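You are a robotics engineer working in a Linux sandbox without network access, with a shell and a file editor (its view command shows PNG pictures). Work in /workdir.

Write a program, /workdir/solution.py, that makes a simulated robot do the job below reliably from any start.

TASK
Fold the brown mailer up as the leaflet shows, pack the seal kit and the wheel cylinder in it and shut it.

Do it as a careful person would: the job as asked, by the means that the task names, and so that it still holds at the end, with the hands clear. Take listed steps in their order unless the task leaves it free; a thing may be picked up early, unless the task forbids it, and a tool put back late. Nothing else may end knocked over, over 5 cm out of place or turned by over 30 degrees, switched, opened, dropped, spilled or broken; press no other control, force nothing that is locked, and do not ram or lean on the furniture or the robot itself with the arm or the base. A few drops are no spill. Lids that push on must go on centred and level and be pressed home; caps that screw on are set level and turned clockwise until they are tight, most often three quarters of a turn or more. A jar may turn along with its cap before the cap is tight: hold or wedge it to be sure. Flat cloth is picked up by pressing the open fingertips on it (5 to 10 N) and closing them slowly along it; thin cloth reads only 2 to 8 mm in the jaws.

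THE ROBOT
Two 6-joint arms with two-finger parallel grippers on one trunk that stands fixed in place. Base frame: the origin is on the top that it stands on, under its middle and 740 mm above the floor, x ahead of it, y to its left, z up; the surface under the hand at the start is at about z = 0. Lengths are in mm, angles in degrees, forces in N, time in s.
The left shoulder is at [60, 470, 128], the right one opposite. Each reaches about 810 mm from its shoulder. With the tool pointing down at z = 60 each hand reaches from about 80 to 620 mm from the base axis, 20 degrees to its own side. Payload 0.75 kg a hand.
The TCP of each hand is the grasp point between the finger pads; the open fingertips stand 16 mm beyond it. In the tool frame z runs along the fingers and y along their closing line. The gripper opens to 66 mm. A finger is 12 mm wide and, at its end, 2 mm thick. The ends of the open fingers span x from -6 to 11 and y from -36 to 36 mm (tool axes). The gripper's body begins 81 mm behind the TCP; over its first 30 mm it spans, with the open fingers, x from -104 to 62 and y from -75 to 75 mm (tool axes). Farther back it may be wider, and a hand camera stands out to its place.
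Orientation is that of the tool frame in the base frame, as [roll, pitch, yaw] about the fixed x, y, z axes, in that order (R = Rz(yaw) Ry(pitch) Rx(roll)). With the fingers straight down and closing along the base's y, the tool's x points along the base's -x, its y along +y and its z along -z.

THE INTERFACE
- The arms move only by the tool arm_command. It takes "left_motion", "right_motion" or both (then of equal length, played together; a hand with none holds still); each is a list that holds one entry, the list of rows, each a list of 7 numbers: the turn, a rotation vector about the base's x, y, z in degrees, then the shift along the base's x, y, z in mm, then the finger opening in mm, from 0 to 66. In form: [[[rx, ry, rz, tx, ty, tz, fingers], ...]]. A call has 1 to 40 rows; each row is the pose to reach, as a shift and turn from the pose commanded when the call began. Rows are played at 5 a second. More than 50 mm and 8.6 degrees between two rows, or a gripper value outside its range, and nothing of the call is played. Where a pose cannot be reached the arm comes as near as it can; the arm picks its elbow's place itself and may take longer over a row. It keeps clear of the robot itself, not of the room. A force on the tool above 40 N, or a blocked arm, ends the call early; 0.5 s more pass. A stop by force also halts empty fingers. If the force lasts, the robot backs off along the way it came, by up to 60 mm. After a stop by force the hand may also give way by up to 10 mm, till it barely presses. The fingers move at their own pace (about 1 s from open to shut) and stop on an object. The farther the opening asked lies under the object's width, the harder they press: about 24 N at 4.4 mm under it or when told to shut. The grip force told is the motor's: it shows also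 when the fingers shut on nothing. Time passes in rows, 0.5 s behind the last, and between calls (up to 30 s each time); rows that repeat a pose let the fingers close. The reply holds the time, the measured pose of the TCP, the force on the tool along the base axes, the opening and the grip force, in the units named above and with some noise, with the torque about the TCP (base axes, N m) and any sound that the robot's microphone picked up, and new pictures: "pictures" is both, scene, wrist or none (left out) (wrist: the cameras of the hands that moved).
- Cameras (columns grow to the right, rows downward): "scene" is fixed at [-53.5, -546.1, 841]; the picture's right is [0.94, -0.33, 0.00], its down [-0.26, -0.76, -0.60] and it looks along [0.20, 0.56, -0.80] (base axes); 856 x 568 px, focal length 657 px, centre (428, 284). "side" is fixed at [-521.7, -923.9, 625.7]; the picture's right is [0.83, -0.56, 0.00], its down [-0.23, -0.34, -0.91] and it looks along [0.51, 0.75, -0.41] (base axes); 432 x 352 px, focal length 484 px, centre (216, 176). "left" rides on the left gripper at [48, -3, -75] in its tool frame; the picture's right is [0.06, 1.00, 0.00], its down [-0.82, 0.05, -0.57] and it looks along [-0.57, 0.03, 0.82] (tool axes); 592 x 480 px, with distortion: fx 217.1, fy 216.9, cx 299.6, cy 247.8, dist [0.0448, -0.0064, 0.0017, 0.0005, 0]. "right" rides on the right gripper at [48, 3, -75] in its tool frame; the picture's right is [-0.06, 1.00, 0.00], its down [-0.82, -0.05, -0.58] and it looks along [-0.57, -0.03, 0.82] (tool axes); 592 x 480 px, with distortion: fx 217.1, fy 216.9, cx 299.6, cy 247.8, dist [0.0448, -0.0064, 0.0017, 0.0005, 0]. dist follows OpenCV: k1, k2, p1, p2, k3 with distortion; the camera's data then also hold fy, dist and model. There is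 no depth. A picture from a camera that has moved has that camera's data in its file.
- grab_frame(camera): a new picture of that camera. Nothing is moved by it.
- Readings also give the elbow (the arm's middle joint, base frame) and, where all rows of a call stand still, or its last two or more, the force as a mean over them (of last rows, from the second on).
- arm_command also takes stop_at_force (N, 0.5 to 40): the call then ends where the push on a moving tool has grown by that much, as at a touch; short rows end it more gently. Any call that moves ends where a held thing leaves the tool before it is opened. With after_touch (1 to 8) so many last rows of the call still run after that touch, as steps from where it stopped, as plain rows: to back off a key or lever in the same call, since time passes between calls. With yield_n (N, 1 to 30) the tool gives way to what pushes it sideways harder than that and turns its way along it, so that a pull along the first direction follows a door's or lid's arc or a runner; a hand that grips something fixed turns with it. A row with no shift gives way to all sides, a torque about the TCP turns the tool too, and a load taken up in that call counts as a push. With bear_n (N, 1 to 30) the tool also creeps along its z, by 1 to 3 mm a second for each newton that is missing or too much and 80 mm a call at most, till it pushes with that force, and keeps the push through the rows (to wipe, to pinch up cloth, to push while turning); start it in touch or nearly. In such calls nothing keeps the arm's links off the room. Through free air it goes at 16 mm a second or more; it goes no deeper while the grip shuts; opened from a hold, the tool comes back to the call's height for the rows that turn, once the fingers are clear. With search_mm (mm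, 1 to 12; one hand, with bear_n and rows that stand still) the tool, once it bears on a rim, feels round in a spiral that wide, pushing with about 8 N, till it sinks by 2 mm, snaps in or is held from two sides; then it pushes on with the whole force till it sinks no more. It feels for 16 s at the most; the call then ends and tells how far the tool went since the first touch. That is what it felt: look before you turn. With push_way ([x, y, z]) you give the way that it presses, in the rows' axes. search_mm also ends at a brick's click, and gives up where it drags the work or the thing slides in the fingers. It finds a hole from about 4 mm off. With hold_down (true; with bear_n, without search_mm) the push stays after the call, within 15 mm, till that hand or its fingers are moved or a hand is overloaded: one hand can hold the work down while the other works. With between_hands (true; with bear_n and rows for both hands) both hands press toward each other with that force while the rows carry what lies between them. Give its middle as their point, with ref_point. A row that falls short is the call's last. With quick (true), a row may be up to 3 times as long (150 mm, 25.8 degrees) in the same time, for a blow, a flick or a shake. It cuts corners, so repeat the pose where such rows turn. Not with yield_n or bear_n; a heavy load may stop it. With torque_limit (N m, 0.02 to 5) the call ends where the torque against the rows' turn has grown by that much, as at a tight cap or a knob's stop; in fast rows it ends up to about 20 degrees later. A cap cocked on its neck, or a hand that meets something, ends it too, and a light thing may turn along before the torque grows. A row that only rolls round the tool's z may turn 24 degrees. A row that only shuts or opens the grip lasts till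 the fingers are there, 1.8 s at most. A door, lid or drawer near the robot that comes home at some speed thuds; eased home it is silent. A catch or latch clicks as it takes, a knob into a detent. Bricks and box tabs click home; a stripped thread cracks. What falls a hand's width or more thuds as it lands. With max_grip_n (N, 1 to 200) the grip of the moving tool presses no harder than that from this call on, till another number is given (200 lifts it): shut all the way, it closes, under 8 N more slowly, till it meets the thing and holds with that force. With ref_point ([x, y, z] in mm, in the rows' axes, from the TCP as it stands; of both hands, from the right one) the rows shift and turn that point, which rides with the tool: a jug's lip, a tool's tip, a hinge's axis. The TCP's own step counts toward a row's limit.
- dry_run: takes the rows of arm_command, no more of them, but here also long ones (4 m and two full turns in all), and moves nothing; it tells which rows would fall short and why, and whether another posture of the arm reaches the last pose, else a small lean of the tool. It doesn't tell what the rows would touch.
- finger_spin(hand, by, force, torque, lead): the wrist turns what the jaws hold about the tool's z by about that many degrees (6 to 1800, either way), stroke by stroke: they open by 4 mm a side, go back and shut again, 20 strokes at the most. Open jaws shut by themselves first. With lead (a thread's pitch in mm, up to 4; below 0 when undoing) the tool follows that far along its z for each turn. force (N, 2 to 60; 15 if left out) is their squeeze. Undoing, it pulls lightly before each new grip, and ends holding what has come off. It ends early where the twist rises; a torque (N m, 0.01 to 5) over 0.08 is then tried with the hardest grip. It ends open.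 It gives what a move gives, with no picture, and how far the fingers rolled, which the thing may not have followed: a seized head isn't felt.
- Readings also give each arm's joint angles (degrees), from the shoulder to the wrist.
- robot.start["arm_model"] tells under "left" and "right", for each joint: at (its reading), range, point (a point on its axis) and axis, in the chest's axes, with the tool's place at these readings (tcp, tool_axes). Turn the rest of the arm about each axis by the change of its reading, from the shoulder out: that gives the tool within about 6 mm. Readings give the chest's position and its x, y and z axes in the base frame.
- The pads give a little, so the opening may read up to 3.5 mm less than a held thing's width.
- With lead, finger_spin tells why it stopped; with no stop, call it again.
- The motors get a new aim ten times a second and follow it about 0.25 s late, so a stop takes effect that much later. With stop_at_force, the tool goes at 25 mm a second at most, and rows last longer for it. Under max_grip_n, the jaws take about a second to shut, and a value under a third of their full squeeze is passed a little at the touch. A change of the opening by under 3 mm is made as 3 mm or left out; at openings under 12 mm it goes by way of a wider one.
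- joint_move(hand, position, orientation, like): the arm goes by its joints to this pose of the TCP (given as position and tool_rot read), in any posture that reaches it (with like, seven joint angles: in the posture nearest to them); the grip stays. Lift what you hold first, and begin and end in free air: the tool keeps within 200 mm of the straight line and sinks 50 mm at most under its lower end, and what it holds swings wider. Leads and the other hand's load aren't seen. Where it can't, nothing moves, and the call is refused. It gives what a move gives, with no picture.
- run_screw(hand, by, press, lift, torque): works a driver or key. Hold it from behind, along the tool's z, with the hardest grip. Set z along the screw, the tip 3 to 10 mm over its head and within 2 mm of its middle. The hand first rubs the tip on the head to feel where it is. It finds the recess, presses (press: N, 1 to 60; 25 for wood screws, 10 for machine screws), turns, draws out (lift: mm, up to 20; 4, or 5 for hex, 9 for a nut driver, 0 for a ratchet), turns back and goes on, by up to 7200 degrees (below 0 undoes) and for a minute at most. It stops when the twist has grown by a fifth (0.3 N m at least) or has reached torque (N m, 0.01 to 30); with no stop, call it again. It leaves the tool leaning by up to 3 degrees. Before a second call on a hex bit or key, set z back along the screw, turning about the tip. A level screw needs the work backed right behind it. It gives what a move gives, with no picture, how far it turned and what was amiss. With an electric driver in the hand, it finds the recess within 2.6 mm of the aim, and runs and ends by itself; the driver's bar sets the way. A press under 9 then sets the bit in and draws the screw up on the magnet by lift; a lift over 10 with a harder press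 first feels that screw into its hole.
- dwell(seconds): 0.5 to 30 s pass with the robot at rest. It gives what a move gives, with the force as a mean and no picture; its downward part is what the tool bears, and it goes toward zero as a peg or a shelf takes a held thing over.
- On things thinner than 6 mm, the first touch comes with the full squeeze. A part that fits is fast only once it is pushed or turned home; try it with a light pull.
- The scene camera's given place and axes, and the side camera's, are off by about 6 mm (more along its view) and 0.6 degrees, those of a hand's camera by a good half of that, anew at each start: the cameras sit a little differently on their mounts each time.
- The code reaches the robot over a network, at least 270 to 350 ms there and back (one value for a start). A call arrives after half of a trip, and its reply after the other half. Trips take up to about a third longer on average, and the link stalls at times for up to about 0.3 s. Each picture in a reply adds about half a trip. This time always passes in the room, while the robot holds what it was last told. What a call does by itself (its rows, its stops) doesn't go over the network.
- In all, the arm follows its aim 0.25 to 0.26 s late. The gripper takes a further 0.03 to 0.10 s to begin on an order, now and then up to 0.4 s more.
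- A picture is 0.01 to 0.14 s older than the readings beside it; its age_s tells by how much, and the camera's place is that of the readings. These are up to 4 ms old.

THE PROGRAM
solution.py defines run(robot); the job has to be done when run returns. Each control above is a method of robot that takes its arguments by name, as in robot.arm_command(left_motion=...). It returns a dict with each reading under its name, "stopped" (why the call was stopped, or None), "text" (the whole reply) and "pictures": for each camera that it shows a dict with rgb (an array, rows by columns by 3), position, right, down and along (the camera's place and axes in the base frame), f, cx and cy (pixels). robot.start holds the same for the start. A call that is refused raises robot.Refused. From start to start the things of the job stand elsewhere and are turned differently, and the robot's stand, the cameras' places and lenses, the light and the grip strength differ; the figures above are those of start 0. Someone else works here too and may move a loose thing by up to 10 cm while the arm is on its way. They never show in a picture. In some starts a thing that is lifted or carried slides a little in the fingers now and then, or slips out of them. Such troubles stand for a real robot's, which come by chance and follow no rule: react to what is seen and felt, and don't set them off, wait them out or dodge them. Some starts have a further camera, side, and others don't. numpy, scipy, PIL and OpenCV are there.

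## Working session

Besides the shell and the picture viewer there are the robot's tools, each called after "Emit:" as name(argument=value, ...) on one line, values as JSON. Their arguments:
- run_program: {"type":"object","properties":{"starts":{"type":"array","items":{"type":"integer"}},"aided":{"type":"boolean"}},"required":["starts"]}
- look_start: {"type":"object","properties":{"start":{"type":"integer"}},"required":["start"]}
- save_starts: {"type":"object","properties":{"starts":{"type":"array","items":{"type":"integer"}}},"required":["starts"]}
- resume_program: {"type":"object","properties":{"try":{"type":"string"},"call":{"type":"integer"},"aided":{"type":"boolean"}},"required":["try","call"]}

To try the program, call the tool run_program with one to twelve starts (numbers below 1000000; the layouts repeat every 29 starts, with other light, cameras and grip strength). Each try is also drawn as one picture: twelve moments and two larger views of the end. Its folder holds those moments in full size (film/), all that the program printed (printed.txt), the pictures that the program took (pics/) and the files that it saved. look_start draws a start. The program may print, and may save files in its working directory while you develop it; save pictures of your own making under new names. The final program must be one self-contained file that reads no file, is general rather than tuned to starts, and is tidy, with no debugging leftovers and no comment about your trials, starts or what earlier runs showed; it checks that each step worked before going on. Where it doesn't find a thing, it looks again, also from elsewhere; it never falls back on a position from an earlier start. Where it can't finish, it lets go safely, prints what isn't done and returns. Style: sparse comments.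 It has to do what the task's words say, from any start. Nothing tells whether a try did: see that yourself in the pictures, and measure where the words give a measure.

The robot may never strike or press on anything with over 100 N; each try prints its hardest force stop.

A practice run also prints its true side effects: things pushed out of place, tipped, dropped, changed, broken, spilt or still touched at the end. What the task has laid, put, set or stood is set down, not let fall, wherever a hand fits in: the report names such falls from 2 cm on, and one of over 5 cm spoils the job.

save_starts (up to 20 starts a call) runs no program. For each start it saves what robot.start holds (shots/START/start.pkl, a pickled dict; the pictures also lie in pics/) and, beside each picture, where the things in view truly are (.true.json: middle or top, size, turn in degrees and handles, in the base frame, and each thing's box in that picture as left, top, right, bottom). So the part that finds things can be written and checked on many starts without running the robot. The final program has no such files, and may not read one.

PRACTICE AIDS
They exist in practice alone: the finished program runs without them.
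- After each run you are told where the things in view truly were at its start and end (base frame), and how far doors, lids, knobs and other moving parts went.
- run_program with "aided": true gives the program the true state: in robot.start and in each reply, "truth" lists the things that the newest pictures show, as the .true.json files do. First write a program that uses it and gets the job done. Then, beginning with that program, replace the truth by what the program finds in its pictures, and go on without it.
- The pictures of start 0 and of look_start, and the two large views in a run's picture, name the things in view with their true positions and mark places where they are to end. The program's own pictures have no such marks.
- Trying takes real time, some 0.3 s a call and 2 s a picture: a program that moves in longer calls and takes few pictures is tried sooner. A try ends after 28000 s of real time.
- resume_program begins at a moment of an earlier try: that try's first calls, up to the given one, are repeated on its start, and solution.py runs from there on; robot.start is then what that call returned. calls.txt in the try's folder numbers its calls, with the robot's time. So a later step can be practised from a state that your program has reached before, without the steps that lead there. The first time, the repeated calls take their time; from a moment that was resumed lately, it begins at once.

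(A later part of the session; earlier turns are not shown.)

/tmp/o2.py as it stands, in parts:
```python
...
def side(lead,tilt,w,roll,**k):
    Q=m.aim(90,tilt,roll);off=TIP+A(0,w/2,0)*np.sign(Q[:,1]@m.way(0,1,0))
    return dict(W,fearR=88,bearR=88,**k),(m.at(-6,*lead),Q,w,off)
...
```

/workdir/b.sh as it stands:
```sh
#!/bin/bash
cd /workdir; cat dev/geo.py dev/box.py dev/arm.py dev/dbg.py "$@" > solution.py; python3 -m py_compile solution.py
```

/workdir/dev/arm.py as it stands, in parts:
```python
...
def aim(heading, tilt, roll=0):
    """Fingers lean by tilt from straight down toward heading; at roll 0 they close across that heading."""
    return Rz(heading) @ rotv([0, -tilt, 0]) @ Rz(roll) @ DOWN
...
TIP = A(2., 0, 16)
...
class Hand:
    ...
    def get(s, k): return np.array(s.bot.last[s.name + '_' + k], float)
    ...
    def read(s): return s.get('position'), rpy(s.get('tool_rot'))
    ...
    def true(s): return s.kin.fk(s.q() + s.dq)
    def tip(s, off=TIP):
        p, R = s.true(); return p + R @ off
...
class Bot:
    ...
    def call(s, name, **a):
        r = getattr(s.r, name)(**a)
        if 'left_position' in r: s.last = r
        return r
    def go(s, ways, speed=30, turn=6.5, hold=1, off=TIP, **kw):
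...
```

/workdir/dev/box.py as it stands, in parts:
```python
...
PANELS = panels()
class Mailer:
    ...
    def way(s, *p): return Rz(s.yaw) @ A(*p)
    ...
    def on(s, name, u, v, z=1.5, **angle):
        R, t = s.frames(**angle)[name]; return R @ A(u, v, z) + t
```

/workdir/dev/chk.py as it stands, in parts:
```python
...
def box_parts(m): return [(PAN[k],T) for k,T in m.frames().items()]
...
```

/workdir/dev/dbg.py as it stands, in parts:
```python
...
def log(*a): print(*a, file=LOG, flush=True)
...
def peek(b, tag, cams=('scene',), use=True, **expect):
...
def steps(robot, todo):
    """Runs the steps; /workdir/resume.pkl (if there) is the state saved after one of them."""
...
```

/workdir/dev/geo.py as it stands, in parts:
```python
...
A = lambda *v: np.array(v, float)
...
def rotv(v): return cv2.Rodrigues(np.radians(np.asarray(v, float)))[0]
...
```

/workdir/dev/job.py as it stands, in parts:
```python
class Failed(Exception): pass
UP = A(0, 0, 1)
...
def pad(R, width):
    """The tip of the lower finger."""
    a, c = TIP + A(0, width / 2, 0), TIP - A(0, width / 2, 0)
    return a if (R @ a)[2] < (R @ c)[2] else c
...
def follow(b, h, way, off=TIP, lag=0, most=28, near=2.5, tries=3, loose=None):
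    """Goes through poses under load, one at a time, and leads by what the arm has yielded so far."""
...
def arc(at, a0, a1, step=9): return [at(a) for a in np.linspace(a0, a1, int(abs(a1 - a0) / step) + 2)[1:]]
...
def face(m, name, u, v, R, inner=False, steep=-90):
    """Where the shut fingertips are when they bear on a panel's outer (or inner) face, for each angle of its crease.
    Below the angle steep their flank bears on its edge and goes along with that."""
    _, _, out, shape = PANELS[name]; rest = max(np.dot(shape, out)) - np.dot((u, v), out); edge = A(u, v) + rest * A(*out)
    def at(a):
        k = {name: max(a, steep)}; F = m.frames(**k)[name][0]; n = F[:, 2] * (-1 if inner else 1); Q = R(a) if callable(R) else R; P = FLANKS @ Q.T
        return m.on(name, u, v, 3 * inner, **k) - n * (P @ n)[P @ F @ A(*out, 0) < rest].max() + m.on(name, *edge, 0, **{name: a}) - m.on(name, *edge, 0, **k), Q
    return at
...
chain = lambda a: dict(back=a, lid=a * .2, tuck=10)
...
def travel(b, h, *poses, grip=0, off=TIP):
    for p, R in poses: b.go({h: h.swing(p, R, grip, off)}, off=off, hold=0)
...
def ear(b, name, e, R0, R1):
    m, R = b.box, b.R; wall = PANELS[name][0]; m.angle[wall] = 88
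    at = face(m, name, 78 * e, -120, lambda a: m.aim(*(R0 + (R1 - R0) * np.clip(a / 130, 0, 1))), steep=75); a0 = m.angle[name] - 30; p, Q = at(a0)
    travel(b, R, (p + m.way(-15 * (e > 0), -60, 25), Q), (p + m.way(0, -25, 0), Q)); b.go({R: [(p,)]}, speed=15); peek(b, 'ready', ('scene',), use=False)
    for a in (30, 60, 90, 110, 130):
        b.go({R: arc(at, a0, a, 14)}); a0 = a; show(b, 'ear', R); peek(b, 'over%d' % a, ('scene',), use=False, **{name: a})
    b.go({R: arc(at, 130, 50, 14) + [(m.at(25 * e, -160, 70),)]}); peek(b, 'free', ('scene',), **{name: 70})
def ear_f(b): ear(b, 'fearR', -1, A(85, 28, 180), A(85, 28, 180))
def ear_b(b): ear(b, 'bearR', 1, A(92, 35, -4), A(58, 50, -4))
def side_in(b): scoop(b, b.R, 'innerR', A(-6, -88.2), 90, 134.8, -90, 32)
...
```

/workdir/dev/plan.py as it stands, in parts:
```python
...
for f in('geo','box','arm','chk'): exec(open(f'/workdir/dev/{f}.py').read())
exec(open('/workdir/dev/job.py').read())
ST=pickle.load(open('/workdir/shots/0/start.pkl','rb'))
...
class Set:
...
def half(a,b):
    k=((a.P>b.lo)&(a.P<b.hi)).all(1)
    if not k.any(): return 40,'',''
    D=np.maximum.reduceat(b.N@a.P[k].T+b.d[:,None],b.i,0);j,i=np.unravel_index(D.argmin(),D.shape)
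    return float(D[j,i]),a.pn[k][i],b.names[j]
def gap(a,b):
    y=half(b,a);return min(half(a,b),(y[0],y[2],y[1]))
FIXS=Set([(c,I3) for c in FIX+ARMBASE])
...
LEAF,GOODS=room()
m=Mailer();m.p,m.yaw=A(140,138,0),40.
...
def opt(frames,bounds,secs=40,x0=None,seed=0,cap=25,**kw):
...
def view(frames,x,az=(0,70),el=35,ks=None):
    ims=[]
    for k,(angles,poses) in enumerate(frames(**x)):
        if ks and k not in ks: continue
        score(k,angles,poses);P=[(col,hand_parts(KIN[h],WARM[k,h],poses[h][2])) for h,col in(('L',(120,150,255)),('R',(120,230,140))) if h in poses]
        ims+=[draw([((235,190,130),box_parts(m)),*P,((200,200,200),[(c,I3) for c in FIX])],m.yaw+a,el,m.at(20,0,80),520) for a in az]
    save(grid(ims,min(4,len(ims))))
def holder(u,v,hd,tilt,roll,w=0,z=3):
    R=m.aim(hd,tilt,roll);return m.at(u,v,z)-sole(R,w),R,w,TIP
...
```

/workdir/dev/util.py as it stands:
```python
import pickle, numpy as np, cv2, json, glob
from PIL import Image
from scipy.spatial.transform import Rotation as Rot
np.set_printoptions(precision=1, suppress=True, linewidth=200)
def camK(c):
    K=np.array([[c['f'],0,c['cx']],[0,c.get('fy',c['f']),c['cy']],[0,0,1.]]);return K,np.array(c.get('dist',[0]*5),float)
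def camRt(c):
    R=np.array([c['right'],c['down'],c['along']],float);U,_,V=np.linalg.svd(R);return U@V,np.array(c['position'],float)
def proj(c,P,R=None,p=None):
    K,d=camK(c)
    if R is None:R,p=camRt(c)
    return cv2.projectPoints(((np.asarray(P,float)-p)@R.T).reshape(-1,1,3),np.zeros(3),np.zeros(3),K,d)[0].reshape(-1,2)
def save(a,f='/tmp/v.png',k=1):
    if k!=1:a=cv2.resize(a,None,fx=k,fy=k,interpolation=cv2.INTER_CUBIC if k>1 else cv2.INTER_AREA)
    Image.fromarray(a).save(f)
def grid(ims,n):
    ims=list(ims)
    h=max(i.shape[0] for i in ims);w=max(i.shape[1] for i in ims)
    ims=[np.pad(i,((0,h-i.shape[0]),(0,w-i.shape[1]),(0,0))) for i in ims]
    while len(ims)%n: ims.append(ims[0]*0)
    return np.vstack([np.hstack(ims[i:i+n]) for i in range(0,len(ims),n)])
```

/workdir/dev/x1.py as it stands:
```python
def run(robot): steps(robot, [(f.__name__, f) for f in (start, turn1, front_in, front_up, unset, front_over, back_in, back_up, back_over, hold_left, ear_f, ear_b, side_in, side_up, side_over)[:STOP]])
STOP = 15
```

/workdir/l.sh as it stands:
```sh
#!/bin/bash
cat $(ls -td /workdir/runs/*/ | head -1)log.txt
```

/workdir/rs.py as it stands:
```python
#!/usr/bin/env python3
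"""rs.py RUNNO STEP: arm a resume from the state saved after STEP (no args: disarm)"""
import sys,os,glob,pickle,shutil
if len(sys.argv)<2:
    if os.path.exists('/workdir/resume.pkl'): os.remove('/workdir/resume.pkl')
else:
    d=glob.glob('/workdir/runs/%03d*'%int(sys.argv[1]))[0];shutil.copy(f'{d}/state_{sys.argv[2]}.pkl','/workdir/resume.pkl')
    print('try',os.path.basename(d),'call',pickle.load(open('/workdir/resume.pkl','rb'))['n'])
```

```bash
cd /workdir && cat > /tmp/o4.py <<'E'
exec(open('/workdir/dev/plan.py').read())
W=dict(front=86,back=86)
def ear(name,e,a,Q,h,r,**k):
    m.angle.update(dict.fromkeys(PANELS,0.));m.angle.update(W)
    p,Q=face(m,name,(51.5+h)*e,-85-r,Q,steep=75)(a);return dict(W,**{name:a},**k),(p,Q,0,TIP)
name,e,other=(('bearR',1,{}),('fearR',-1,dict(bearR=70)))[int(sys.argv[1])]
def F(h0,h1,t0,t1,roll,h,r):
  return [(a,dict(R=r)) for a,r in [ear(name,e,-15+143*k,m.aim(h0+(h1-h0)*k,t0+(t1-t0)*k,roll),h,r,**other) for k in(0,.33,.66,1)]]
x=opt(F,dict(h0=(50,130),h1=(50,130),t0=(25,56),t1=(25,56),roll=(-180,180),h=(24,32),r=(32,38)),50,skip=('base',name))
E
export OMP_NUM_THREADS=1; python3 /tmp/o4.py 0 > /tmp/a.txt & python3 /tmp/o4.py 1 > /tmp/b.txt; wait; cat /tmp/a.txt /tmp/b.txt
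```

```text
11 h0=52 h1=64 t0=42 t1=46 roll=160 h=32 r=38 | 0Rleaf:17(rail/leaflet) 0Rbox:18(cam/wingR) 3Rbox:18(rail/wingR) 1Rbox:19(cam/wingR) 2Rwp:19(/) 1Rwp:19(/)
10 h0=50 h1=63 t0=47 t1=56 roll=-13 h=32 r=36 | 3Rbox:13(cam/fearR) 0Rleaf:14(rail/leaflet) 0Rwp:16(/) 1Rwp:17(/) 0Rbox:18(rail/wingR) 2Rwp:19(/)
14 h0=130 h1=50 t0=44 t1=27 roll=130 h=32 r=32 | 3Rroll:24(/) 2Rbox:25(cam/wingR) 2Rroll:25(/) 0Rbox:25(rail/innerR) 3Rfbox:26(finger/front) 3Rwp:28(/)
14 h0=90 h1=50 t0=36 t1=30 roll=-180 h=31 r=35 | 3Rfbox:23(finger/front) 3Rwp:24(/) 3Rbox:24(rail/wingR) 0Rgoods:26(block/goods) 2Rbox:27(rail/wingR) 2Rfbox:27(finger/front)
```

```bash
cd /workdir && python3 - <<'E'
s=open('dev/job.py').read()
s=s.replace("face(m, name, 78 * e, -120,","face(m, name, 82 * e, -120,").replace("m.angle[wall] = 88","keep = m.angle[wall]; m.angle[wall] = 87").replace("peek(b, 'free', ('scene',), **{name: 70})","peek(b, 'free', ('scene',), **{name: 70, wall: keep})")
s=s.replace("A(85, 28, 180), A(85, 28, 180)","A(90, 36, 180), A(55, 30, 180)").replace("A(92, 35, -4), A(58, 50, -4)","A(55, 44, 160), A(62, 46, 160)").replace("ear_f, ear_b, side_in","ear_b, ear_f, side_in")
open('dev/job.py','w').write(s)
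E
./b.sh dev/job.py dev/x1.py && OWN=1 ./mock.py 0 2>&1 | grep -v ' $' | cut -c1-150| tail -36 | head -18;  OWN=1 ./mock.py 0 | tail -3
```

```text
down lbox:6(cam/wingR) rbox:5(finger/outerR)
swing154 hh:13(rail/rail) rbox:5(finger/outerR)
free hh:20(rail/rail) rbox:5(finger/outerR)
held lway:11(cam/tuck) lbox:8(rail/front)
ready lbox:5(rail/front)
over30 lbox:5(rail/front) rbox:7(finger/fearR)
over60 lbox:5(rail/front) rbox:9(finger/fearR)
over90 lbox:5(rail/front) rbox:4(finger/fearR)
over110 lbox:5(rail/front) rbox:4(finger/fearR)
over130 lbox:5(rail/front) rbox:5(finger/fearR)
free lbox:8(rail/front)
ready lbox:3(cam/wingL) rbox:3(finger/bearR)
over30 lbox:3(cam/wingL) rbox:1(finger/bearR)
over60 lbox:3(cam/wingL) rbox:2(finger/bearR)
over90 lbox:3(cam/wingL) rbox:1(finger/fearR)
over110 lbox:3(cam/wingL) rbox:-8(finger/fearR)
over130 lbox:3(cam/wingL) rbox:-8(finger/fearR)
free rlow:5(block/table) lbox:8(rail/front)
mock ok
left [ 11. -23.  62. -57.  36. -62.] [106.  23. 142.  69. 108. 171.] maxstep [ 5.  5.  9.  8.  8. 12.]
right [  44.    4.   60.    2.   24. -160.] [ 81.  39. 115.  81.  85. 146.] maxstep [ 3.  6.  7. 10.  6. 10.]
```

```bash
cd /workdir && sed -i 's/ear_f, ear_b, side_in/ear_b, ear_f, side_in/' dev/x1.py; ./b.sh dev/job.py dev/x1.py && OWN=1 ./mock.py 0 2>&1 | grep -E "^over|^mock|FAIL" | cut -c1-150
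```

```text
over30 lbox:3(cam/wingL) rbox:1(finger/bearR)
over60 lbox:3(cam/wingL) rbox:2(finger/bearR)
over90 lbox:3(cam/wingL) rbox:5(finger/bearR)
over110 lbox:3(cam/wingL) rbox:9(finger/fearR)
over130 lbox:3(cam/wingL) rbox:9(finger/fearR)
over30 lbox:5(rail/front) rbox:7(finger/fearR)
over60 lbox:5(rail/front) rbox:9(finger/fearR)
over90 lbox:5(rail/front) rbox:4(finger/fearR)
over110 lbox:5(rail/front) rbox:4(finger/fearR)
over130 lbox:5(rail/front) rbox:5(finger/fearR)
mock ok
```

Emit:
run_program(starts=[0], aided=true)

```text
start 0: the program ran to its end; ended at 438 s after 282 calls; force stops 0; side effects: parcel is still touched; parcel right inner is still touched; picture: runs/044_start0/film.png
truly, at the start (base frame, mm): brown mailer middle [159.0, 145.0, 2.0], turned -79.0 degrees; seal kit middle [77.0, -302.0, 20.0], turned 164.0 degrees; brown mailer inside top [163.0, 146.0, 3.0], turned -79.0 degrees; wheel cylinder middle [104.0, -210.0, 25.0], turned 164.0 degrees; brown mailer right lid wing middle [341.0, 77.0, 2.0], turned to 0.0 degrees (shut 90.0, open 0.0); brown mailer right back ear middle [260.0, 55.0, 2.0], turned to 0.0 degrees (shut 90.0, open 0.0); brown mailer lid middle [322.0, 176.0, 2.0], turned to -0.0 degrees (shut 90.0, open 0.0); brown mailer tuck flap middle [399.0, 191.0, 2.0], turned to -0.0 degrees (shut 90.0, open 0.0); brown mailer back wall middle [241.0, 161.0, 2.0], turned to -0.0 degrees (shut 90.0, open 0.0); blue shorts middle [345.0, -374.0, 33.0], its own corners (two of the hem, then the upper outer ends) [[337.0, -426.0, 1.0], [454.0, -421.0, 1.0], [468.0, -313.0, 3.0], [319.0, -286.0, 3.0]], the middle of its top edge [424.0, -358.0, 1.0], 18% lying open; box leaflet middle [577.0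, 127.0, 133.0], turned -96.0 degrees; brown mailer right outer wall middle [182.0, 26.0, 2.0], turned to -0.0 degrees (shut 90.0, open 0.0); brown mailer right wall top middle [188.0, -9.0, 2.0], turned to -0.0 degrees (shut 90.0, open 0.0); brown mailer right inner wall middle [195.0, -43.0, 2.0], turned to -0.0 degrees (shut 90.0, open 0.0); brown mailer left lid wing middle [303.0, 275.0, 2.0], turned to 0.0 degrees (shut 90.0, open 0.0); brown mailer left back ear middle [220.0, 266.0, 2.0], turned to 0.0 degrees (shut 90.0, open 0.0)
truly, at the end (base frame, mm): brown mailer middle [131.0, 128.0, 2.0], turned -50.0 degrees; seal kit middle [77.0, -302.0, 20.0], turned 164.0 degrees; brown mailer inside top [134.0, 131.0, 3.0], turned -50.0 degrees; wheel cylinder middle [104.0, -210.0, 25.0], turned 164.0 degrees; brown mailer right outer wall middle [188.0, 60.0, 34.0], turned to 89.1 degrees (shut 90.0, open 0.0); brown mailer right inner wall middle [180.0, 70.0, 39.0], turned to 102.3 degrees (shut 90.0, open 0.0); brown mailer right front ear middle [152.0, 35.0, 39.0], turned to 89.0 degrees (shut 90.0, open 0.0); brown mailer right wall top middle [186.0, 62.0, 68.0], turned to 64.7 degrees (shut 90.0, open 0.0); brown mailer right back ear middle [220.0, 91.0, 39.0], turned to 89.0 degrees (shut 90.0, open 0.0); brown mailer left outer wall middle [54.0, 221.0, 2.0], turned to 0.1 degrees (shut 90.0, open 0.0); brown mailer front wall middle [82.0, 87.0, 31.0], turned to 65.7 degrees (shut 90.0, open 0.0); brown mailer back wall middle [182.0, 170.0, 31.0], turned to 63.5 degrees (shut 90.0, open 0.0); brown mailer left front ear middle [10.0, 166.0, 28.0], turned to -13.2 degrees (shut 90.0, open 0.0); brown mailer left back ear middle [114.0, 254.0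, 28.0], turned to -5.8 degrees (shut 90.0, open 0.0); brown mailer left wall top middle [31.0, 249.0, 2.0], turned to 0.1 degrees (shut 90.0, open 0.0); brown mailer right lid wing middle [270.0, 112.0, 107.0], turned to 0.1 degrees (shut 90.0, open 0.0)
truly, parts that move: brown mailer right lid wing turns from 90 (shut) to 0 (open) degrees: 0 at the start, 0 to 0.2 on the way, 0.1 at the end; brown mailer right back ear turns from 90 (shut) to 0 (open) degrees: 0 at the start, -17.6 to 117.6 on the way, 89 at the end; brown mailer lid turns from 90 (shut) to 0 (open) degrees: -0 at the start, -0.6 to 25.2 on the way, 7.4 at the end; brown mailer tuck flap turns from 90 (shut) to 0 (open) degrees: -0 at the start, -0 to 7 on the way, 1 at the end; brown mailer back wall turns from 90 (shut) to 0 (open) degrees: -0 at the start, -0 to 145.4 on the way, 63.5 at the end; brown mailer right outer wall turns from 90 (shut) to 0 (open) degrees: -0 at the start, -3.5 to 97 on the way, 89.1 at the end; brown mailer right wall top turns from 90 (shut) to 0 (open) degrees: -0 at the start, -0 to 76.1 on the way, 64.7 at the end; brown mailer right inner wall turns from 90 (shut) to 0 (open) degrees: -0 at the start, -0 to 110.3 on the way, 102.3 at the end
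```

```bash
cd /workdir && ./l.sh | grep -E " t [0-9]|==|>>|butt|FAIL" | sed -E 's/ t [0-9.]+ \(\[([0-9]+)\.0, ([0-9]+)\.0, [0-9.]+\], ([0-9]+)\.0, ([0-9]+)\)/ (\1,\2,\3,\4)/' | cut -c1-170
```

```text
== start
1 start (159,145,11,0) 
== turn1
7 pressed (159,145,11,0) 
9 moved (138,139,36,0) 
11 moved (138,139,40,0) 
15 shifted (139,138,40,0) 
== front_in
21 before (140,132,40,0) 
27 butt r tip [ -82.  -131.3    1.4] err [ 3.  -9.   3.9] F [-17. -18.   9.] w 65.9
29 flip (140,132,40,0) fearR=3
31 let (140,132,40,0) fearR=3
37 butt r tip [ -82.5 -131.1    1.4] err [ 2.5 -8.8  3.9] F [-16. -19.  10.] w 65.9
39 flip (140,132,40,0) fearR=60
41 let (140,132,40,0) fearR=29
49 in (140,132,40,0) fearR=28
== front_up
62 swing (134,132,36,1) front=101 outerL=2 fearR=28 outerR=-4 topR=3
65 free (134,132,36,0) front=53 fearR=28
== unset
73 unset-14 (135,132,36,0) front=40 fearR=3
76 back (135,132,36,0) front=41 fearR=14
79 free (135,132,36,0) front=41 fearR=14
== front_over
96 swing (137,133,37,0) front=148 fearL=-32 fearR=-34
98 free (137,132,37,0) front=82 fearL=-14 fearR=-5
== back_in
106 held (138,136,36,0) front=82 fearL=-14 fearR=-5
108 before (138,136,36,0) front=82 fearR=-5
113 butt l tip [272.8 -39.7   0.5] err [8.6 0.3 3. ] F [ 14. -10.  -2.] w 65.9
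115 flip (136,135,37,0) front=82 fearR=-5
117 let (136,135,37,0) front=82 fearR=-5
122 butt l tip [272.6 -40.2   0.4] err [ 8.4 -0.2  2.8] F [ 13. -10.  -4.] w 65.9
124 flip (135,134,37,0) front=82 fearR=-5
126 let (135,134,37,0) front=82 fearR=-5
131 butt l tip [272.9 -38.6   0.4] err [8.7 1.4 2.9] F [ 12. -10.  -3.] w 65.9
133 flip (134,133,38,0) front=82 fearR=-5
135 let (134,133,38,0) front=82 fearR=-5
141 butt l tip [272.7 -41.2   0.5] err [ 8.5 -1.3  3. ] F [ 13. -11.  -4.] w 65.9
143 flip (133,132,38,0) front=82 fearR=-5
145 let (133,132,38,0) front=82 fearL=-14 fearR=-5
151 butt l tip [272.7 -41.4   0.3] err [ 8.5 -1.4  2.8] F [ 13. -11.  -4.] w 65.9
153 flip (131,131,39,0) front=82 back=15 lid=25 tuck=7 fearR=-5
155 let (131,131,39,0) front=82 lid=6 fearL=-14 fearR=-5
== back_up
163 up (131,131,39,0) front=82 back=54 lid=22 tuck=4 fearL=-14 fearR=-5
165 free (131,131,39,0) front=82 back=23 lid=9 fearL=-14 fearR=-5
== back_over
167 ready (131,131,39,0) front=82 back=23 lid=9 fearL=-14 fearR=-5
169 up (131,131,39,0) front=82 back=60 lid=19 tuck=2 fearR=-5
172 down (131,131,39,1) front=82 back=61 lid=12 fearR=-5
184 swing154 (131,130,39,0) front=81 back=145 lid=8 bearL=-18 fearR=-5 bearR=-18
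186 free (130,130,39,0) front=78 back=80 lid=7 bearL=-6 fearR=-5 bearR=-6
== hold_left
196 held (131,130,39,0) front=78 back=80 fearL=-13 bearL=-6 fearR=-5 bearR=-6
== ear_b
200 ready (131,129,39,0) front=78 back=80 fearL=-13 bearL=-6 bearR=-6
202 over30 (131,129,39,0) front=78 back=82 fearL=-13 bearL=-6 fearR=-5 bearR=15
204 over60 (131,129,39,0) front=78 back=72 fearL=-13 bearL=-6 fearR=-5 bearR=58
206 over90 (131,129,39,0) front=78 back=77 fearL=-13 bearL=-6 fearR=-5 bearR=83
208 over110 (131,129,39,0) front=78 back=77 fearL=-13 bearL=-6 fearR=-5 bearR=101
210 over130 (131,129,39,0) front=78 back=76 fearL=-13 bearL=-6 fearR=-5 bearR=118
212 free (131,129,39,0) front=78 back=71 fearL=-13 bearL=-6 fearR=-5 bearR=62
== ear_f
216 ready (131,129,39,0) front=78 back=71 lid=7 fearL=-13 bearL=-6 fearR=-5
218 over30 (131,129,39,0) front=78 back=71 fearL=-13 bearL=-6 fearR=20 bearR=62
220 over60 (131,129,39,0) front=82 back=71 fearL=-13 bearL=-6 fearR=51 bearR=62
222 over90 (131,129,39,0) front=82 back=71 fearL=-13 bearL=-6 fearR=84 bearR=62
224 over110 (131,129,39,0) front=82 back=71 fearL=-13 bearL=-6 fearR=93 bearR=62
226 over130 (131,129,39,0) front=82 back=71 fearL=-13 bearL=-6 fearR=100 bearR=62
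228 free (131,129,39,0) front=74 back=71 fearL=-13 bearL=-6 fearR=54 bearR=62
== side_in
230 before (131,128,39,0) front=74 back=71 fearL=-13 bearL=-6 fearR=54 bearR=61
235 butt r tip [  -4.  -225.     0.7] err [  2.  -12.1   3.2] F [-19. -16.   9.] w 65.9
237 flip (131,128,39,0) front=74 back=71 fearL=-13 bearL=-6 fearR=54 bearR=61 outerR=18 topR=20 innerR=18
239 let (131,128,39,0) front=74 back=71 fearL=-13 bearL=-6 fearR=54 bearR=61 outerR=3 topR=5 innerR=5
== side_up
247 up (131,128,39,0) front=66 back=64 fearL=-13 bearL=-6 fearR=89 bearR=89 outerR=89 topR=15 innerR=12
250 free (131,128,39,0) front=66 back=64 fearL=-13 bearL=-6 fearR=62 bearR=61 outerR=42 topR=7 innerR=6
== side_over
255 ready (131,128,39,0) front=66 back=64 lid=7 fearL=-13 bearL=-6 outerR=42 topR=7 innerR=6
258 push (131,128,39,0) front=66 back=63 fearL=-13 bearL=-6 fearR=82 bearR=81 outerR=74 topR=15 innerR=13
261 roll50 (131,128,39,0) front=66 back=64 fearL=-13 bearL=-6 fearR=107 bearR=106 outerR=97 topR=21 innerR=16
264 roll90 (131,128,39,0) front=66 back=64 fearL=-13 bearL=-6 fearR=103 bearR=102 outerR=95 topR=62 innerR=18
267 roll120 (131,128,39,0) front=66 back=63 fearL=-13 bearL=-6 fearR=90 bearR=90 outerR=89 topR=76 innerR=43
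270 roll150 (131,128,39,0) front=66 back=63 fearL=-13 bearL=-6 fearR=89 bearR=88 outerR=88 topR=75 innerR=78
273 roll165 (131,128,39,0) front=66 back=63 fearL=-13 bearL=-6 fearR=89 bearR=89 outerR=89 topR=72 innerR=96
276 roll172 (131,128,40,0) front=66 back=63 fearL=-13 bearL=-6 fearR=89 bearR=89 outerR=89 topR=69 innerR=102
279 pinch (131,128,40,0) front=66 back=64 fearL=-13 bearL=-6 fearR=89 bearR=89 outerR=90 topR=70 innerR=110
282 open (131,128,40,0) front=66 back=64 fearL=-13 bearL=-6 fearR=89 bearR=89 outerR=89 topR=65 innerR=102
```

```bash
cd /workdir
cat > dev/x2.py <<'E'
def law(b):
    m, R = b.box, b.R; Q = m.aim(100, 25, 180); at = face(m, 'front', -106, -62, Q, True); a = m.angle['front']
    travel(b, R, (m.at(-20, -140, 130), Q), (m.at(-25, -62, 90), Q)); b.go({R: [at(a + 18)]}, speed=15)
    for to in (72, 67, 62, 56, 50, 42):
        b.go({R: [at(to)]}, speed=5); peek(b, 'push%d' % to, use=False, front=to); b.go({R: [at(92)]}, speed=6); peek(b, 'free', use=False)
    b.call('dwell', seconds=30); peek(b, 'later')
    b.go({R: [(R.tip() + 60 * UP,)]}); Q = m.aim(72, 27, -160); at = face(m, 'front', -100, -52, Q, steep=100); a0 = m.angle['front']; p, Q = at(a0 - 10)
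    travel(b, R, (p + m.way(-8, -10, 70), Q)); b.go({R: [(p + m.way(-8, -10, 0),), (p,)]}, speed=18)
    for to in (90, 110, 110, 125):
        follow(b, R, arc(at, a0 - 10, to, 14), tries=1); peek(b, 'push%d' % to, use=False, front=to)
        if to == 125: b.call('dwell', seconds=30); peek(b, 'waited', use=False)
        b.go({R: arc(at, to, a0 - 10, 14)}); peek(b, 'free', use=False, front=a0)
def run(robot): steps(robot, [('hold_left', None), ('law', law)])
E
./b.sh dev/job.py dev/x2.py; ./rs.py 44 hold_left;  OWN=1 ./mock.py 0 2>&1 | cut -c1-150
```

```text
try 044_start0 call 196
push72 rway:12(rail/tuck) rbox:1(finger/front)
free 
push67 rbox:1(finger/front)
free 
push62 rbox:2(finger/front)
free 
push56 rbox:3(finger/front)
free 
push50 rbox:4(finger/front)
free 
push42 rbox:6(finger/front)
free 
later 
push90 rfix:8(finger/polefoot) lbox:3(finger/front) rbox:-0(finger/front)
free rfix:8(finger/polefoot) rbox:1(finger/front)
push110 rfix:12(finger/polefoot) lbox:-11(finger/front) rbox:-0(finger/front)
free rfix:8(finger/polefoot) rbox:1(finger/front)
push110 rfix:12(finger/polefoot) lbox:-11(finger/front) rbox:-0(finger/front)
free rfix:8(finger/polefoot) rbox:1(finger/front)
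push125 rfix:12(finger/polefoot) lbox:-13(finger/fearL) rbox:4(finger/front)
waited lbox:-13(finger/fearL) rbox:4(finger/front)
free rfix:8(finger/polefoot) rbox:1(finger/front)
mock ok
right [ 55.   8.  70.  19.  30. -92.] [ 83.  32. 110.  53.  74. 124.] maxstep [ 4.  7. 13.  3. 11.  6.]
```

```bash
cd /workdir && python3 - <<'E'
s=open('dev/x2.py').read()
a=s.index("    b.go({R: [(R.tip() + 60");e=s.index("def run")
s=s[:a]+'''    b.go({R: [(R.tip() + 70 * UP,)]}); Q = m.aim(90, 33, 180); at = face(m, 'fearR', -82, -120, Q, steep=75); p, Q = at(-35)
    travel(b, R, (p + m.way(0, -25, 70), Q), (p, Q))
    for to in (70, 70, 70, 70):
        b.go({R: arc(at, -30, to, 14)}); peek(b, 'push%d' % to, use=False, fearR=to); b.call('dwell', seconds=20); peek(b, 'waited', use=False)
        b.go({R: arc(at, to, -10, 14)}); peek(b, 'free', use=False, fearR=0)
'''+s[e:]
open('dev/x2.py','w').write(s)
E
./b.sh dev/job.py dev/x2.py; OWN=1 ./mock.py 0 2>&1 | cut -c1-150 | tail -6
cat > a.sh <<'E'
#!/bin/bash
# short form of the newest log: angles and events only
./l.sh | grep -E " t [0-9]|==|>>|FAIL|${1:-zzzz}" | sed -E 's/ t [0-9.]+ \(\[(-?[0-9]+)\.0, (-?[0-9]+)\.0, [0-9.]+\], (-?[0-9]+)\.0, ([0-9]+)\)/ (\1,\2,\3,\4)/; s/ (fear|bear)L=-[0-9]+//g' | cut -c1-170
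E
chmod +x a.sh
```

```text
free rbox:4(finger/fearR)
push70 rbox:5(finger/fearR)
waited rbox:5(finger/fearR)
free rbox:4(finger/fearR)
mock ok
right [ 55.   9.  70.  24.  38. -92.] [ 76.  32. 115.  53.  74. 112.] maxstep [ 3.  5. 11.  5.  6.  6.]
```

Emit:
resume_program(try="044_start0", call=196, aided=true)

```text
start 0: the program ran to its end; ended at 506 s after 56 calls; force stops 0; side effects: parcel is still touched; picture: runs/045_start0/film.png
truly, at the start (base frame, mm): brown mailer middle [159.0, 145.0, 2.0], turned -79.0 degrees; seal kit middle [77.0, -302.0, 20.0], turned 164.0 degrees; brown mailer inside top [163.0, 146.0, 3.0], turned -79.0 degrees; wheel cylinder middle [104.0, -210.0, 25.0], turned 164.0 degrees; brown mailer right lid wing middle [341.0, 77.0, 2.0], turned to 0.0 degrees (shut 90.0, open 0.0); brown mailer right back ear middle [260.0, 55.0, 2.0], turned to 0.0 degrees (shut 90.0, open 0.0); brown mailer lid middle [322.0, 176.0, 2.0], turned to -0.0 degrees (shut 90.0, open 0.0); brown mailer tuck flap middle [399.0, 191.0, 2.0], turned to -0.0 degrees (shut 90.0, open 0.0); brown mailer back wall middle [241.0, 161.0, 2.0], turned to -0.0 degrees (shut 90.0, open 0.0); blue shorts middle [345.0, -374.0, 33.0], its own corners (two of the hem, then the upper outer ends) [[337.0, -426.0, 1.0], [454.0, -421.0, 1.0], [468.0, -313.0, 3.0], [319.0, -286.0, 3.0]], the middle of its top edge [424.0, -358.0, 1.0], 18% lying open; box leaflet middle [577.0, 127.0, 133.0], turned -96.0 degrees; brown mailer right outer wall middle [182.0, 26.0, 2.0], turned to -0.0 degrees (shut 90.0, open 0.0); brown mailer right wall top middle [188.0, -9.0, 2.0], turned to -0.0 degrees (shut 90.0, open 0.0); brown mailer right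 inner wall middle [195.0, -43.0, 2.0], turned to -0.0 degrees (shut 90.0, open 0.0); brown mailer left lid wing middle [303.0, 275.0, 2.0], turned to 0.0 degrees (shut 90.0, open 0.0); brown mailer left back ear middle [220.0, 266.0, 2.0], turned to 0.0 degrees (shut 90.0, open 0.0)
truly, at the end (base frame, mm): brown mailer middle [131.0, 128.0, 2.0], turned -51.0 degrees; seal kit middle [77.0, -302.0, 20.0], turned 164.0 degrees; brown mailer inside top [134.0, 130.0, 3.0], turned -51.0 degrees; wheel cylinder middle [104.0, -210.0, 25.0], turned 164.0 degrees; brown mailer right front ear middle [161.0, 18.0, 34.0], turned to 33.3 degrees (shut 90.0, open 0.0); brown mailer left outer wall middle [54.0, 221.0, 2.0], turned to 0.1 degrees (shut 90.0, open 0.0); brown mailer front wall middle [86.0, 91.0, 33.0], turned to 77.9 degrees (shut 90.0, open 0.0); brown mailer back wall middle [175.0, 164.0, 34.0], turned to 79.7 degrees (shut 90.0, open 0.0); brown mailer left front ear middle [15.0, 171.0, 31.0], turned to -9.7 degrees (shut 90.0, open 0.0); brown mailer left back ear middle [109.0, 248.0, 32.0], turned to -5.7 degrees (shut 90.0, open 0.0); brown mailer right wall top middle [230.0, 6.0, 2.0], turned to 0.6 degrees (shut 90.0, open 0.0); brown mailer right outer wall middle [208.0, 34.0, 2.0], turned to -0.0 degrees (shut 90.0, open 0.0); brown mailer right inner wall middle [253.0, -21.0, 2.0], turned to -0.1 degrees (shut 90.0, open 0.0); brown mailer left wall top middle [31.0, 249.0, 2.0], turned to 0.1 degrees (shut 90.0, open 0.0); brown mailer left lid wing middle [117.0, 247.0, 115.0], turned to 0.5 degrees (shut 90.0, open 0.0); brown mailer lid middle [182.0, 169.0, 115.0], turned to 7.4 degrees (shut 90.0, open 0.0)
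truly, parts that move: brown mailer right lid wing turns from 90 (shut) to 0 (open) degrees: 0 at the start, 0 to 0.2 on the way, 0.1 at the end; brown mailer right back ear turns from 90 (shut) to 0 (open) degrees: 0 at the start, -17.6 to 0.3 on the way, -5.7 at the end; brown mailer lid turns from 90 (shut) to 0 (open) degrees: -0 at the start, -0.6 to 25.2 on the way, 7.4 at the end; brown mailer tuck flap turns from 90 (shut) to 0 (open) degrees: -0 at the start, -0 to 7 on the way, 0.9 at the end; brown mailer back wall turns from 90 (shut) to 0 (open) degrees: -0 at the start, -0 to 145.4 on the way, 79.7 at the end; brown mailer right outer wall turns from 90 (shut) to 0 (open) degrees: -0 at the start, -3.5 to 2.4 on the way, -0 at the end; brown mailer right wall top turns from 90 (shut) to 0 (open) degrees: -0 at the start, -0 to 3.1 on the way, 0.6 at the end; brown mailer right inner wall turns from 90 (shut) to 0 (open) degrees: -0 at the start, -0.1 to -0 on the way, -0.1 at the end
```

```bash
cd /workdir && ./a.sh
```

```text
== law
201 push72 (131,129,39,0) front=72 back=80 lid=7 fearR=-5 bearR=-6
203 free (131,129,39,0) front=72 back=80 fearR=-5 bearR=-6
205 push67 (131,129,39,0) front=68 back=80 lid=7 fearR=-5 bearR=-6
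207 free (131,129,39,0) front=68 back=80 fearR=-5 bearR=-6
209 push62 (131,129,39,0) front=65 back=80 lid=7 fearR=-5 bearR=-6
211 free (131,129,39,0) front=66 back=80 fearR=-5 bearR=-6
213 push56 (131,129,39,0) front=59 back=80 lid=7 fearR=-5
215 free (131,129,39,0) front=65 back=80 fearR=-5 bearR=-6
217 push50 (131,129,39,0) front=54 back=80 lid=7 fearR=-5
219 free (131,129,39,0) front=65 back=80 fearR=-5 bearR=-6
221 push42 (131,128,39,0) front=46 back=80 lid=7 fearR=-5
223 free (131,128,39,0) front=65 back=80 fearR=-5 bearR=-6
225 later (131,128,39,0) front=65 back=80 fearR=-5 bearR=-6
230 push70 (131,128,39,0) front=66 back=80 fearR=59 bearR=-6
232 waited (131,128,39,0) front=70 back=80 fearR=60 bearR=-6
234 free (131,128,39,0) front=73 back=80 lid=7 fearR=33
236 push70 (131,128,39,0) front=73 back=80 fearR=56 bearR=-6
238 waited (131,128,39,0) front=74 back=80 fearR=58 bearR=-6
240 free (131,128,39,0) front=75 back=80 lid=7 fearR=33
242 push70 (131,128,39,0) front=75 back=80 fearR=55 bearR=-6
244 waited (131,128,39,0) front=76 back=80 fearR=58 bearR=-6
246 free (131,128,39,0) front=77 back=80 lid=7 fearR=33
248 push70 (131,128,39,0) front=76 back=80 fearR=54 bearR=-6
250 waited (131,128,39,0) front=77 back=80 fearR=56 bearR=-6
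252 free (131,128,39,0) front=78 back=80 lid=7 fearR=33
```

```bash
cd /workdir
cat > /tmp/o5.py <<'E'
exec(open('/workdir/dev/plan.py').read())
m.p=A(131,128,0)
W=dict(front=66,back=64,lid=7,fearR=90,bearR=90,outerR=90,topR=90,innerR=90)
name,e=(('front',-1),('back',1))[int(sys.argv[1])]
Rr=(m.at(0,-85,24),rotv(m.way(0,-14,0))@m.aim(90,0,90),9,TIP)
def F(v,h,hd,tilt,roll):
  out=[]
  for a in(58,95):
    m.angle.update(dict.fromkeys(PANELS,0.));m.angle.update(W)
    p,Q=face(m,name,(51.5+h)*e,v,m.aim(hd,tilt,roll),steep=60)(a);out.append((dict(W,**{name:max(a,64)}),dict(L=(p,Q,0,TIP),R=Rr)))
  return out
x=opt(F,dict(v=(-70,-45),h=(42,56),hd=(-90,20) if e<0 else (150,260),tilt=(25,58),roll=(-180,180)),50,skip=('base','outerR','innerR','topR','fearR','bearR'))
view(F,x,az=(20,100))
E
export OMP_NUM_THREADS=1; python3 /tmp/o5.py 0 > /tmp/a.txt & python3 /tmp/o5.py 1 > /tmp/b.txt; wait; cat /tmp/a.txt /tmp/b.txt
```

```text
-6 v=-45 h=42 hd=-86 tilt=58 roll=-90 | 1hh:-4(finger/rail) 0Lbox:-1(cam/front) 0Lfix:-0(block/polefoot) 1Lfix:3(block/pole) 1Lbox:4(rail/front) 0Llow:5(/)
-7 v=-45 h=49 hd=-80 tilt=58 roll=-107 | 1hh:-5(finger/rail) 0Lfix:-4(finger/polefoot) 1Lbox:-1(rail/front) 1Lfix:2(block/polefoot) 0Lbox:4(rail/front) 0Llow:9(/)
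-4 v=-53 h=56 hd=198 tilt=58 roll=134 | 1Rbox:-4(cam/wingR) 0Rfix:17(block/polefoot) 1Rfix:17(block/polefoot) 0Lbox:18(cam/lid) 0Llow:20(/) 0Lleaf:21(block/leaflet)
-4 v=-65 h=56 hd=171 tilt=58 roll=-135 | 1Rbox:-4(cam/wingR) 0Lbox:16(rail/tuck) 0Rfix:17(block/polefoot) 1Rfix:17(block/polefoot) 0Llow:18(/) 1hh:24(tip/finger)
```

```bash
cd /workdir
cat > /tmp/o6.py <<'E'
exec(open('/workdir/dev/plan.py').read())
def F(x,y,yaw,hd,tilt,roll,v,hd2,roll1):
  m.p,m.yaw=A(x,y,0),yaw;m.angle.update(dict.fromkeys(PANELS,0.))
  Rr=holder(5,-146,hd,tilt,roll);out=[];r1=90 if roll1>0 else -90
  for t,u in((15,295),(40,285)):
    Q=m.aim(180,t,r1);out.append(({},dict(L=(m.at(u,v,1),Q,66,pad(Q,66)),R=Rr)))
  out.append((chain(60),dict(L=(m.on('tuck',254,v,0,**chain(60)),Q,66,pad(Q,66)))))
  Q=m.aim(180,45,180);k=dict(back=27,lid=3);out.append((k,dict(L=(m.on('tuck',274.2,v,0,**k)+m.way(25,0,-28),Q,0,TIP))))
  for a in(66,135,170):
    p,Q=face(m,'back',104,-60,m.aim(hd2,45,180))(a);out.append((dict(back=a),dict(L=(p,Q,0,TIP),R=Rr)))
  return out
_s=score
def score(k,angles,poses,**kw):
  o=_s(k,angles,poses,**kw)
  if k in(0,3,6):
    B=Set(box_parts(m));o['bleaf']=(half(B,LEAF)[0]+10,'','')
    if k==6: o['bpole']=(gap(Set([x for x in box_parts(m) if x[0].name in('lid','tuck','wingL','wingR')]),FIXS)[0]+12,'','')
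    if k==0: o['bgoods']=(half(B,GOODS)[0]+10,'','')
  return o
x=opt(F,dict(x=(100,220),y=(110,220),yaw=(30,75),hd=(20,110),tilt=(25,50),roll=(-45,45),v=(-50,-10),hd2=(170,200),roll1=(-1,1)),150,seed=int(sys.argv[1]),skip=('base','outerR','topR'),x0=[150,175,58,70,45,0,-40,180,-1])
view(F,x,az=(-60,),ks=[1,3,4,6])
E
export OMP_NUM_THREADS=1; python3 /tmp/o6.py 0 > /tmp/a.txt & python3 /tmp/o6.py 1 > /tmp/b.txt; wait; cat /tmp/a.txt /tmp/b.txt; python3 - <<'E'
import json,glob
for k in range(29):
    T={t['name']:t for f in glob.glob(f'/workdir/shots/{k}/pics/*.true.json') for t in json.load(open(f))['things']}
    l=T.get('box leaflet');m=T['brown mailer']
    print(k,[int(x) for x in m['centre'][:2]],int(m['yaw']+90),l and ([int(x) for x in l['centre'][:2]],int(l['yaw']+90)),[int(x) for x in T['seal kit']['centre'][:2]+T['wheel cylinder']['centre'][:2]],int(T['seal kit']['yaw']),int(T['wheel cylinder']['yaw']),end=' | ' if k%2==0 else '\n')
E
```

```text
-7 x=112 y=219 yaw=53 hd=78 tilt=50 roll=19 v=-49 hd2=180 roll1=-1 | 4Lbox:-7(cam/lid) 6Llow:10(/) 2Lroll:19(/) 4Lfbox:19(finger/lid) 2Lfbox:21(finger/tuck) 0Rlow:22(/)
-7 x=122 y=220 yaw=51 hd=55 tilt=44 roll=14 v=-34 hd2=180 roll1=-0 | 4Lbox:-7(cam/tuck) 6Llow:10(/) 5Rbox:17(rail/wingR) 3Lleaf:18(rail/leaflet) 4Lfbox:19(finger/lid) 2Lfbox:21(finger/tuck)
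-7 x=139 y=203 yaw=52 hd=67 tilt=44 roll=45 v=-12 hd2=180 roll1=-0 | 4Lbox:-7(cam/lid) 6Llow:10(/) 4Lfbox:19(finger/lid) 2Lroll:20(/) 2Lfbox:21(finger/tuck) 0Rfbox:21(finger/innerR)
-7 x=100 y=220 yaw=56 hd=77 tilt=46 roll=-45 v=-10 hd2=180 roll1=1 | 4Lbox:-7(cam/tuck) 6Llow:10(/) 4Lfbox:19(finger/lid) 5Rbox:20(rail/wingR) 0Rfbox:20(finger/innerR) 1Rfbox:20(finger/innerR)
0 [159, 145] 11 ([577, 127], -6) [77, -302, 104, -210] 164 164 | 1 [83, 192] 39 ([535, 74], -10) [81, -169, 125, -255] 28 28
2 [77, 198] -20 ([489, 133], 0) [109, -222, 13, -222] -90 -90 | 3 [122, 178] -23 ([534, 172], -21) [18, -189, 114, -199] 84 84
4 [79, 165] 14 ([537, 25], -19) [127, -276, 99, -184] -163 -163 | 5 [145, 133] 28 ([558, 53], -7) [154, -167, 73, -218] -58 -58
6 [47, 202] 13 ([555, 134], 11) [134, -272, 47, -232] -115 -115 | 7 [113, 189] -16 ([540, 3], 8) [56, -274, 29, -182] -164 -164
8 [110, 201] -34 ([599, 78], -7) [138, -207, 47, -177] -108 -108 | 9 [158, 263] -8 None [113, -164, 152, -252] 24 24
10 [161, 155] -32 ([553, 152], 13) [102, -274, 41, -200] -140 -141 | 11 [93, 199] 29 ([493, 187], -18) [152, -196, 58, -178] -101 -101
12 [88, 191] 16 ([543, 96], -11) [49, -219, 108, -294] 38 38 | 13 [111, 133] -8 ([548, 136], -1) [91, -275, 114, -182] 166 166
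14 [87, 186] -8 ([535, 238], 13) [151, -272, 56, -255] -100 -100 | 15 [153, 151] -18 ([552, 104], -12) [196, -218, 102, -196] -103 -103
16 [91, 209] -29 ([556, 160], -18) [25, -247, 119, -262] 81 81 | 17 [148, 127] -5 ([578, 113], 4) [137, -206, 42, -194] -97 -97
18 [162, 111] -3 ([563, 217], 3) [71, -216, 94, -310] 14 14 | 19 [83, 188] 26 ([588, 57], 3) [93, -268, 88, -172] -177 -177
20 [141, 150] -8 ([582, 63], 8) [92, -315, 127, -225] 158 158 | 21 [164, 188] 0 ([546, 171], -14) [139, -255, 143, -159] 178 178
22 [73, 192] 21 ([585, 83], 2) [176, -163, 266, -131] 109 109 | 23 [163, 149] -32 ([596, 55], 8) [128, -182, 129, -278] 1 1
24 [145, 153] -13 ([549, 203], 14) [140, -204, 48, -176] -107 -107 | 25 [61, 181] -33 ([581, 62], 11) [60, -222, 115, -301] 35 35
26 [103, 206] 25 None [39, -245, 49, -150] 174 174 | 27 [97, 204] -37 ([553, 147], 18) [144, -224, 51, -201] -104 -104
28 [108, 179] 3 ([540, 102], -15) [126, -186, 98, -277] -17 -17 | 
```

```bash
cd /workdir && cat > /tmp/o7.py <<'E'
exec(open('/workdir/dev/plan.py').read())
W=dict(back=90,lid=3)
def pre(**k): m.angle.update(dict.fromkeys(PANELS,0.));m.angle.update(W);m.angle.update(k)
def F(x,y,yaw,hd,tilt,roll,h1,v1,r1,h2,t2,h3,t3,roll2,r3):
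  m.p,m.yaw=A(x,y,0),yaw;pre()
  Rr=holder(5,-141,hd,tilt,roll);out=[];r1=90 if r1>0 else -90;r3=90 if r3>0 else -90
  for t,u in((15,-135),(40,-126)):
    Q=m.aim(h1,t,r1);out.append((W,dict(L=(m.at(u,v1,1),Q,66,pad(Q,66)),R=Rr)))
  out.append((dict(W,front=95),dict(L=(m.at(-50,v1,48),Q,30,pad(Q,30)),R=Rr)))
  for a,k in((38,0),(110,.55),(170,1)):
    p,Q=face(m,'front',-104,-70,m.aim(h2+(h3-h2)*k,t2+(t3-t2)*k,roll2))(a);out.append((dict(W,front=max(a,50)),dict(L=(p,Q,0,TIP),R=Rr)))
  k=dict(W,front=88,fearR=80,bearR=80)
  for t,v in((15,-240),(40,-232)):
    Q=m.aim(90,t,r3);out.append((k,dict(R=(m.at(-6,v,1),Q,66,pad(Q,66)))))
  pre(front=88);p,Q=face(m,'bearR',82,-120,m.aim(55,44,160),steep=75)(-30);out.append((dict(W,front=88),dict(R=(p,Q,0,TIP))))
  Q=rotv(m.way(0,-14,0))@m.aim(90,10,90);out.append((dict(k,outerR=90,topR=45,innerR=45),dict(R=(m.at(-8,-38,70),Q,66,TIP+A(0,33,0)*np.sign(Q[:,1]@m.way(0,1,0))))))
  return out
_s=score
def score(k,angles,poses,**kw):
  o=_s(k,angles,poses,**kw)
  if k==0:
    B=Set(box_parts(m));o['bleaf']=(half(B,LEAF)[0]+5,'','');o['bgoods']=(half(B,GOODS)[0]+10,'','')
  return o
x=opt(F,dict(x=(200,300),y=(100,200),yaw=(-25,35),hd=(60,130),tilt=(25,50),roll=(-45,45),h1=(-35,0),v1=(-60,-25),r1=(-1,1),h2=(-60,10),t2=(35,58),h3=(-80,10),t3=(15,45),roll2=(-180,180),r3=(-1,1)),240,seed=int(sys.argv[1]),skip=('base','outerR','topR'),x0=[270,140,5,90,45,0,-25,-40,-1 if sys.argv[1]=='0' else 1,-35,48,-35,35,180 if sys.argv[1]=='0' else 0,-1])
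view(F,x,az=(60,),ks=[1,3,5,9])
E
export OMP_NUM_THREADS=1; python3 /tmp/o7.py 0 > /tmp/a.txt & python3 /tmp/o7.py 1 > /tmp/b.txt; wait; cat /tmp/a.txt /tmp/b.txt
```

```text
4 x=256 y=200 yaw=-2 hd=100 tilt=41 roll=4 h1=-13 v1=-41 r1=-0 h2=-25 t2=35 h3=-17 t3=38 roll2=107 r3=-0 | 8Rbox:6(rail/wingR) 8Rwp:8(/) 7Rwp:12(/) 9Rbox:12(cam/wingR) 9Relbow:16(/) 8Rfbox:18(finger/bearR)
3 x=262 y=200 yaw=-2 hd=104 tilt=50 roll=19 h1=-5 v1=-25 r1=-1 h2=-27 t2=37 h3=-10 t3=37 roll2=180 r3=-0 | 8Rbox:6(rail/wingR) 8Rwp:8(/) 9Rbox:12(cam/wingR) 7Rwp:13(/) 9Relbow:15(/) 0Rbox:18(cam/innerR)
3 x=249 y=200 yaw=-2 hd=100 tilt=50 roll=-23 h1=-1 v1=-31 r1=-0 h2=-15 t2=37 h3=-23 t3=28 roll2=-146 r3=-1 | 8Rbox:6(rail/wingR) 8Rwp:8(/) 7Rwp:11(/) 9Rbox:12(cam/wingR) 9Relbow:18(/) 8Rfbox:18(finger/bearR)
3 x=233 y=152 yaw=15 hd=87 tilt=48 roll=-19 h1=-35 v1=-33 r1=0 h2=-51 t2=36 h3=-43 t3=38 roll2=-149 r3=1 | 8Rbox:6(rail/wingR) 8Rwp:7(/) 3Lfix:10(block/polefoot) 7Rroll:11(/) 9Rbox:12(cam/wingR) 0Lroll:12(/)
```

```bash
cd /workdir && python3 - <<'E'
s=open('/tmp/o7.py').read()
s=s.replace("  return out\n_s","  return out[:8]\n_s").replace("y=(100,200)","y=(100,int(sys.argv[2]))").replace("240,seed","150,seed").replace("ks=[1,3,5,9]","ks=[1,2,3,5]")
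open('/tmp/o7.py','w').write(s)
E
export OMP_NUM_THREADS=1; python3 /tmp/o7.py 1 175 > /tmp/b.txt & python3 /tmp/o7.py 0 150 > /tmp/a.txt; wait; cat /tmp/a.txt /tmp/b.txt
```

```text
8 x=274 y=150 yaw=0 hd=95 tilt=37 roll=3 h1=-15 v1=-26 r1=-1 h2=-25 t2=44 h3=-26 t3=42 roll2=112 r3=-1 | 0bleaf:13(/) 1Lfix:15(block/polefoot) 7Rgoods:15(rail/goods) 7Rwp:18(/) 0Rbox:21(rail/wingR) 1Rbox:21(rail/wingR)
4 x=280 y=122 yaw=-1 hd=105 tilt=42 roll=2 h1=-4 v1=-49 r1=-1 h2=-26 t2=39 h3=-40 t3=26 roll2=-173 r3=0 | 1Lfix:8(rail/polefoot) 7Rgoods:9(rail/goods) 0bleaf:9(/) 7Rroll:10(/) 3Lfix:14(rail/polefoot) 5Lbox:17(rail/lid)
9 x=261 y=174 yaw=3 hd=97 tilt=50 roll=-30 h1=0 v1=-25 r1=-1 h2=-37 t2=39 h3=-26 t3=25 roll2=-158 r3=-0 | 7Rwp:19(/) 0bleaf:20(/) 1Lfix:20(block/pole) 0Rbox:20(cam/innerR) 1Rbox:20(cam/innerR) 2Rbox:20(cam/innerR)
7 x=259 y=138 yaw=5 hd=96 tilt=49 roll=-13 h1=-24 v1=-51 r1=0 h2=-48 t2=37 h3=-21 t3=39 roll2=-56 r3=-0 | 2Lroll:12(/) 0Lroll:15(/) 0bleaf:16(/) 5hh:18(block/rail) 0Rbox:18(block/wingR) 1Rbox:18(block/wingR)
```

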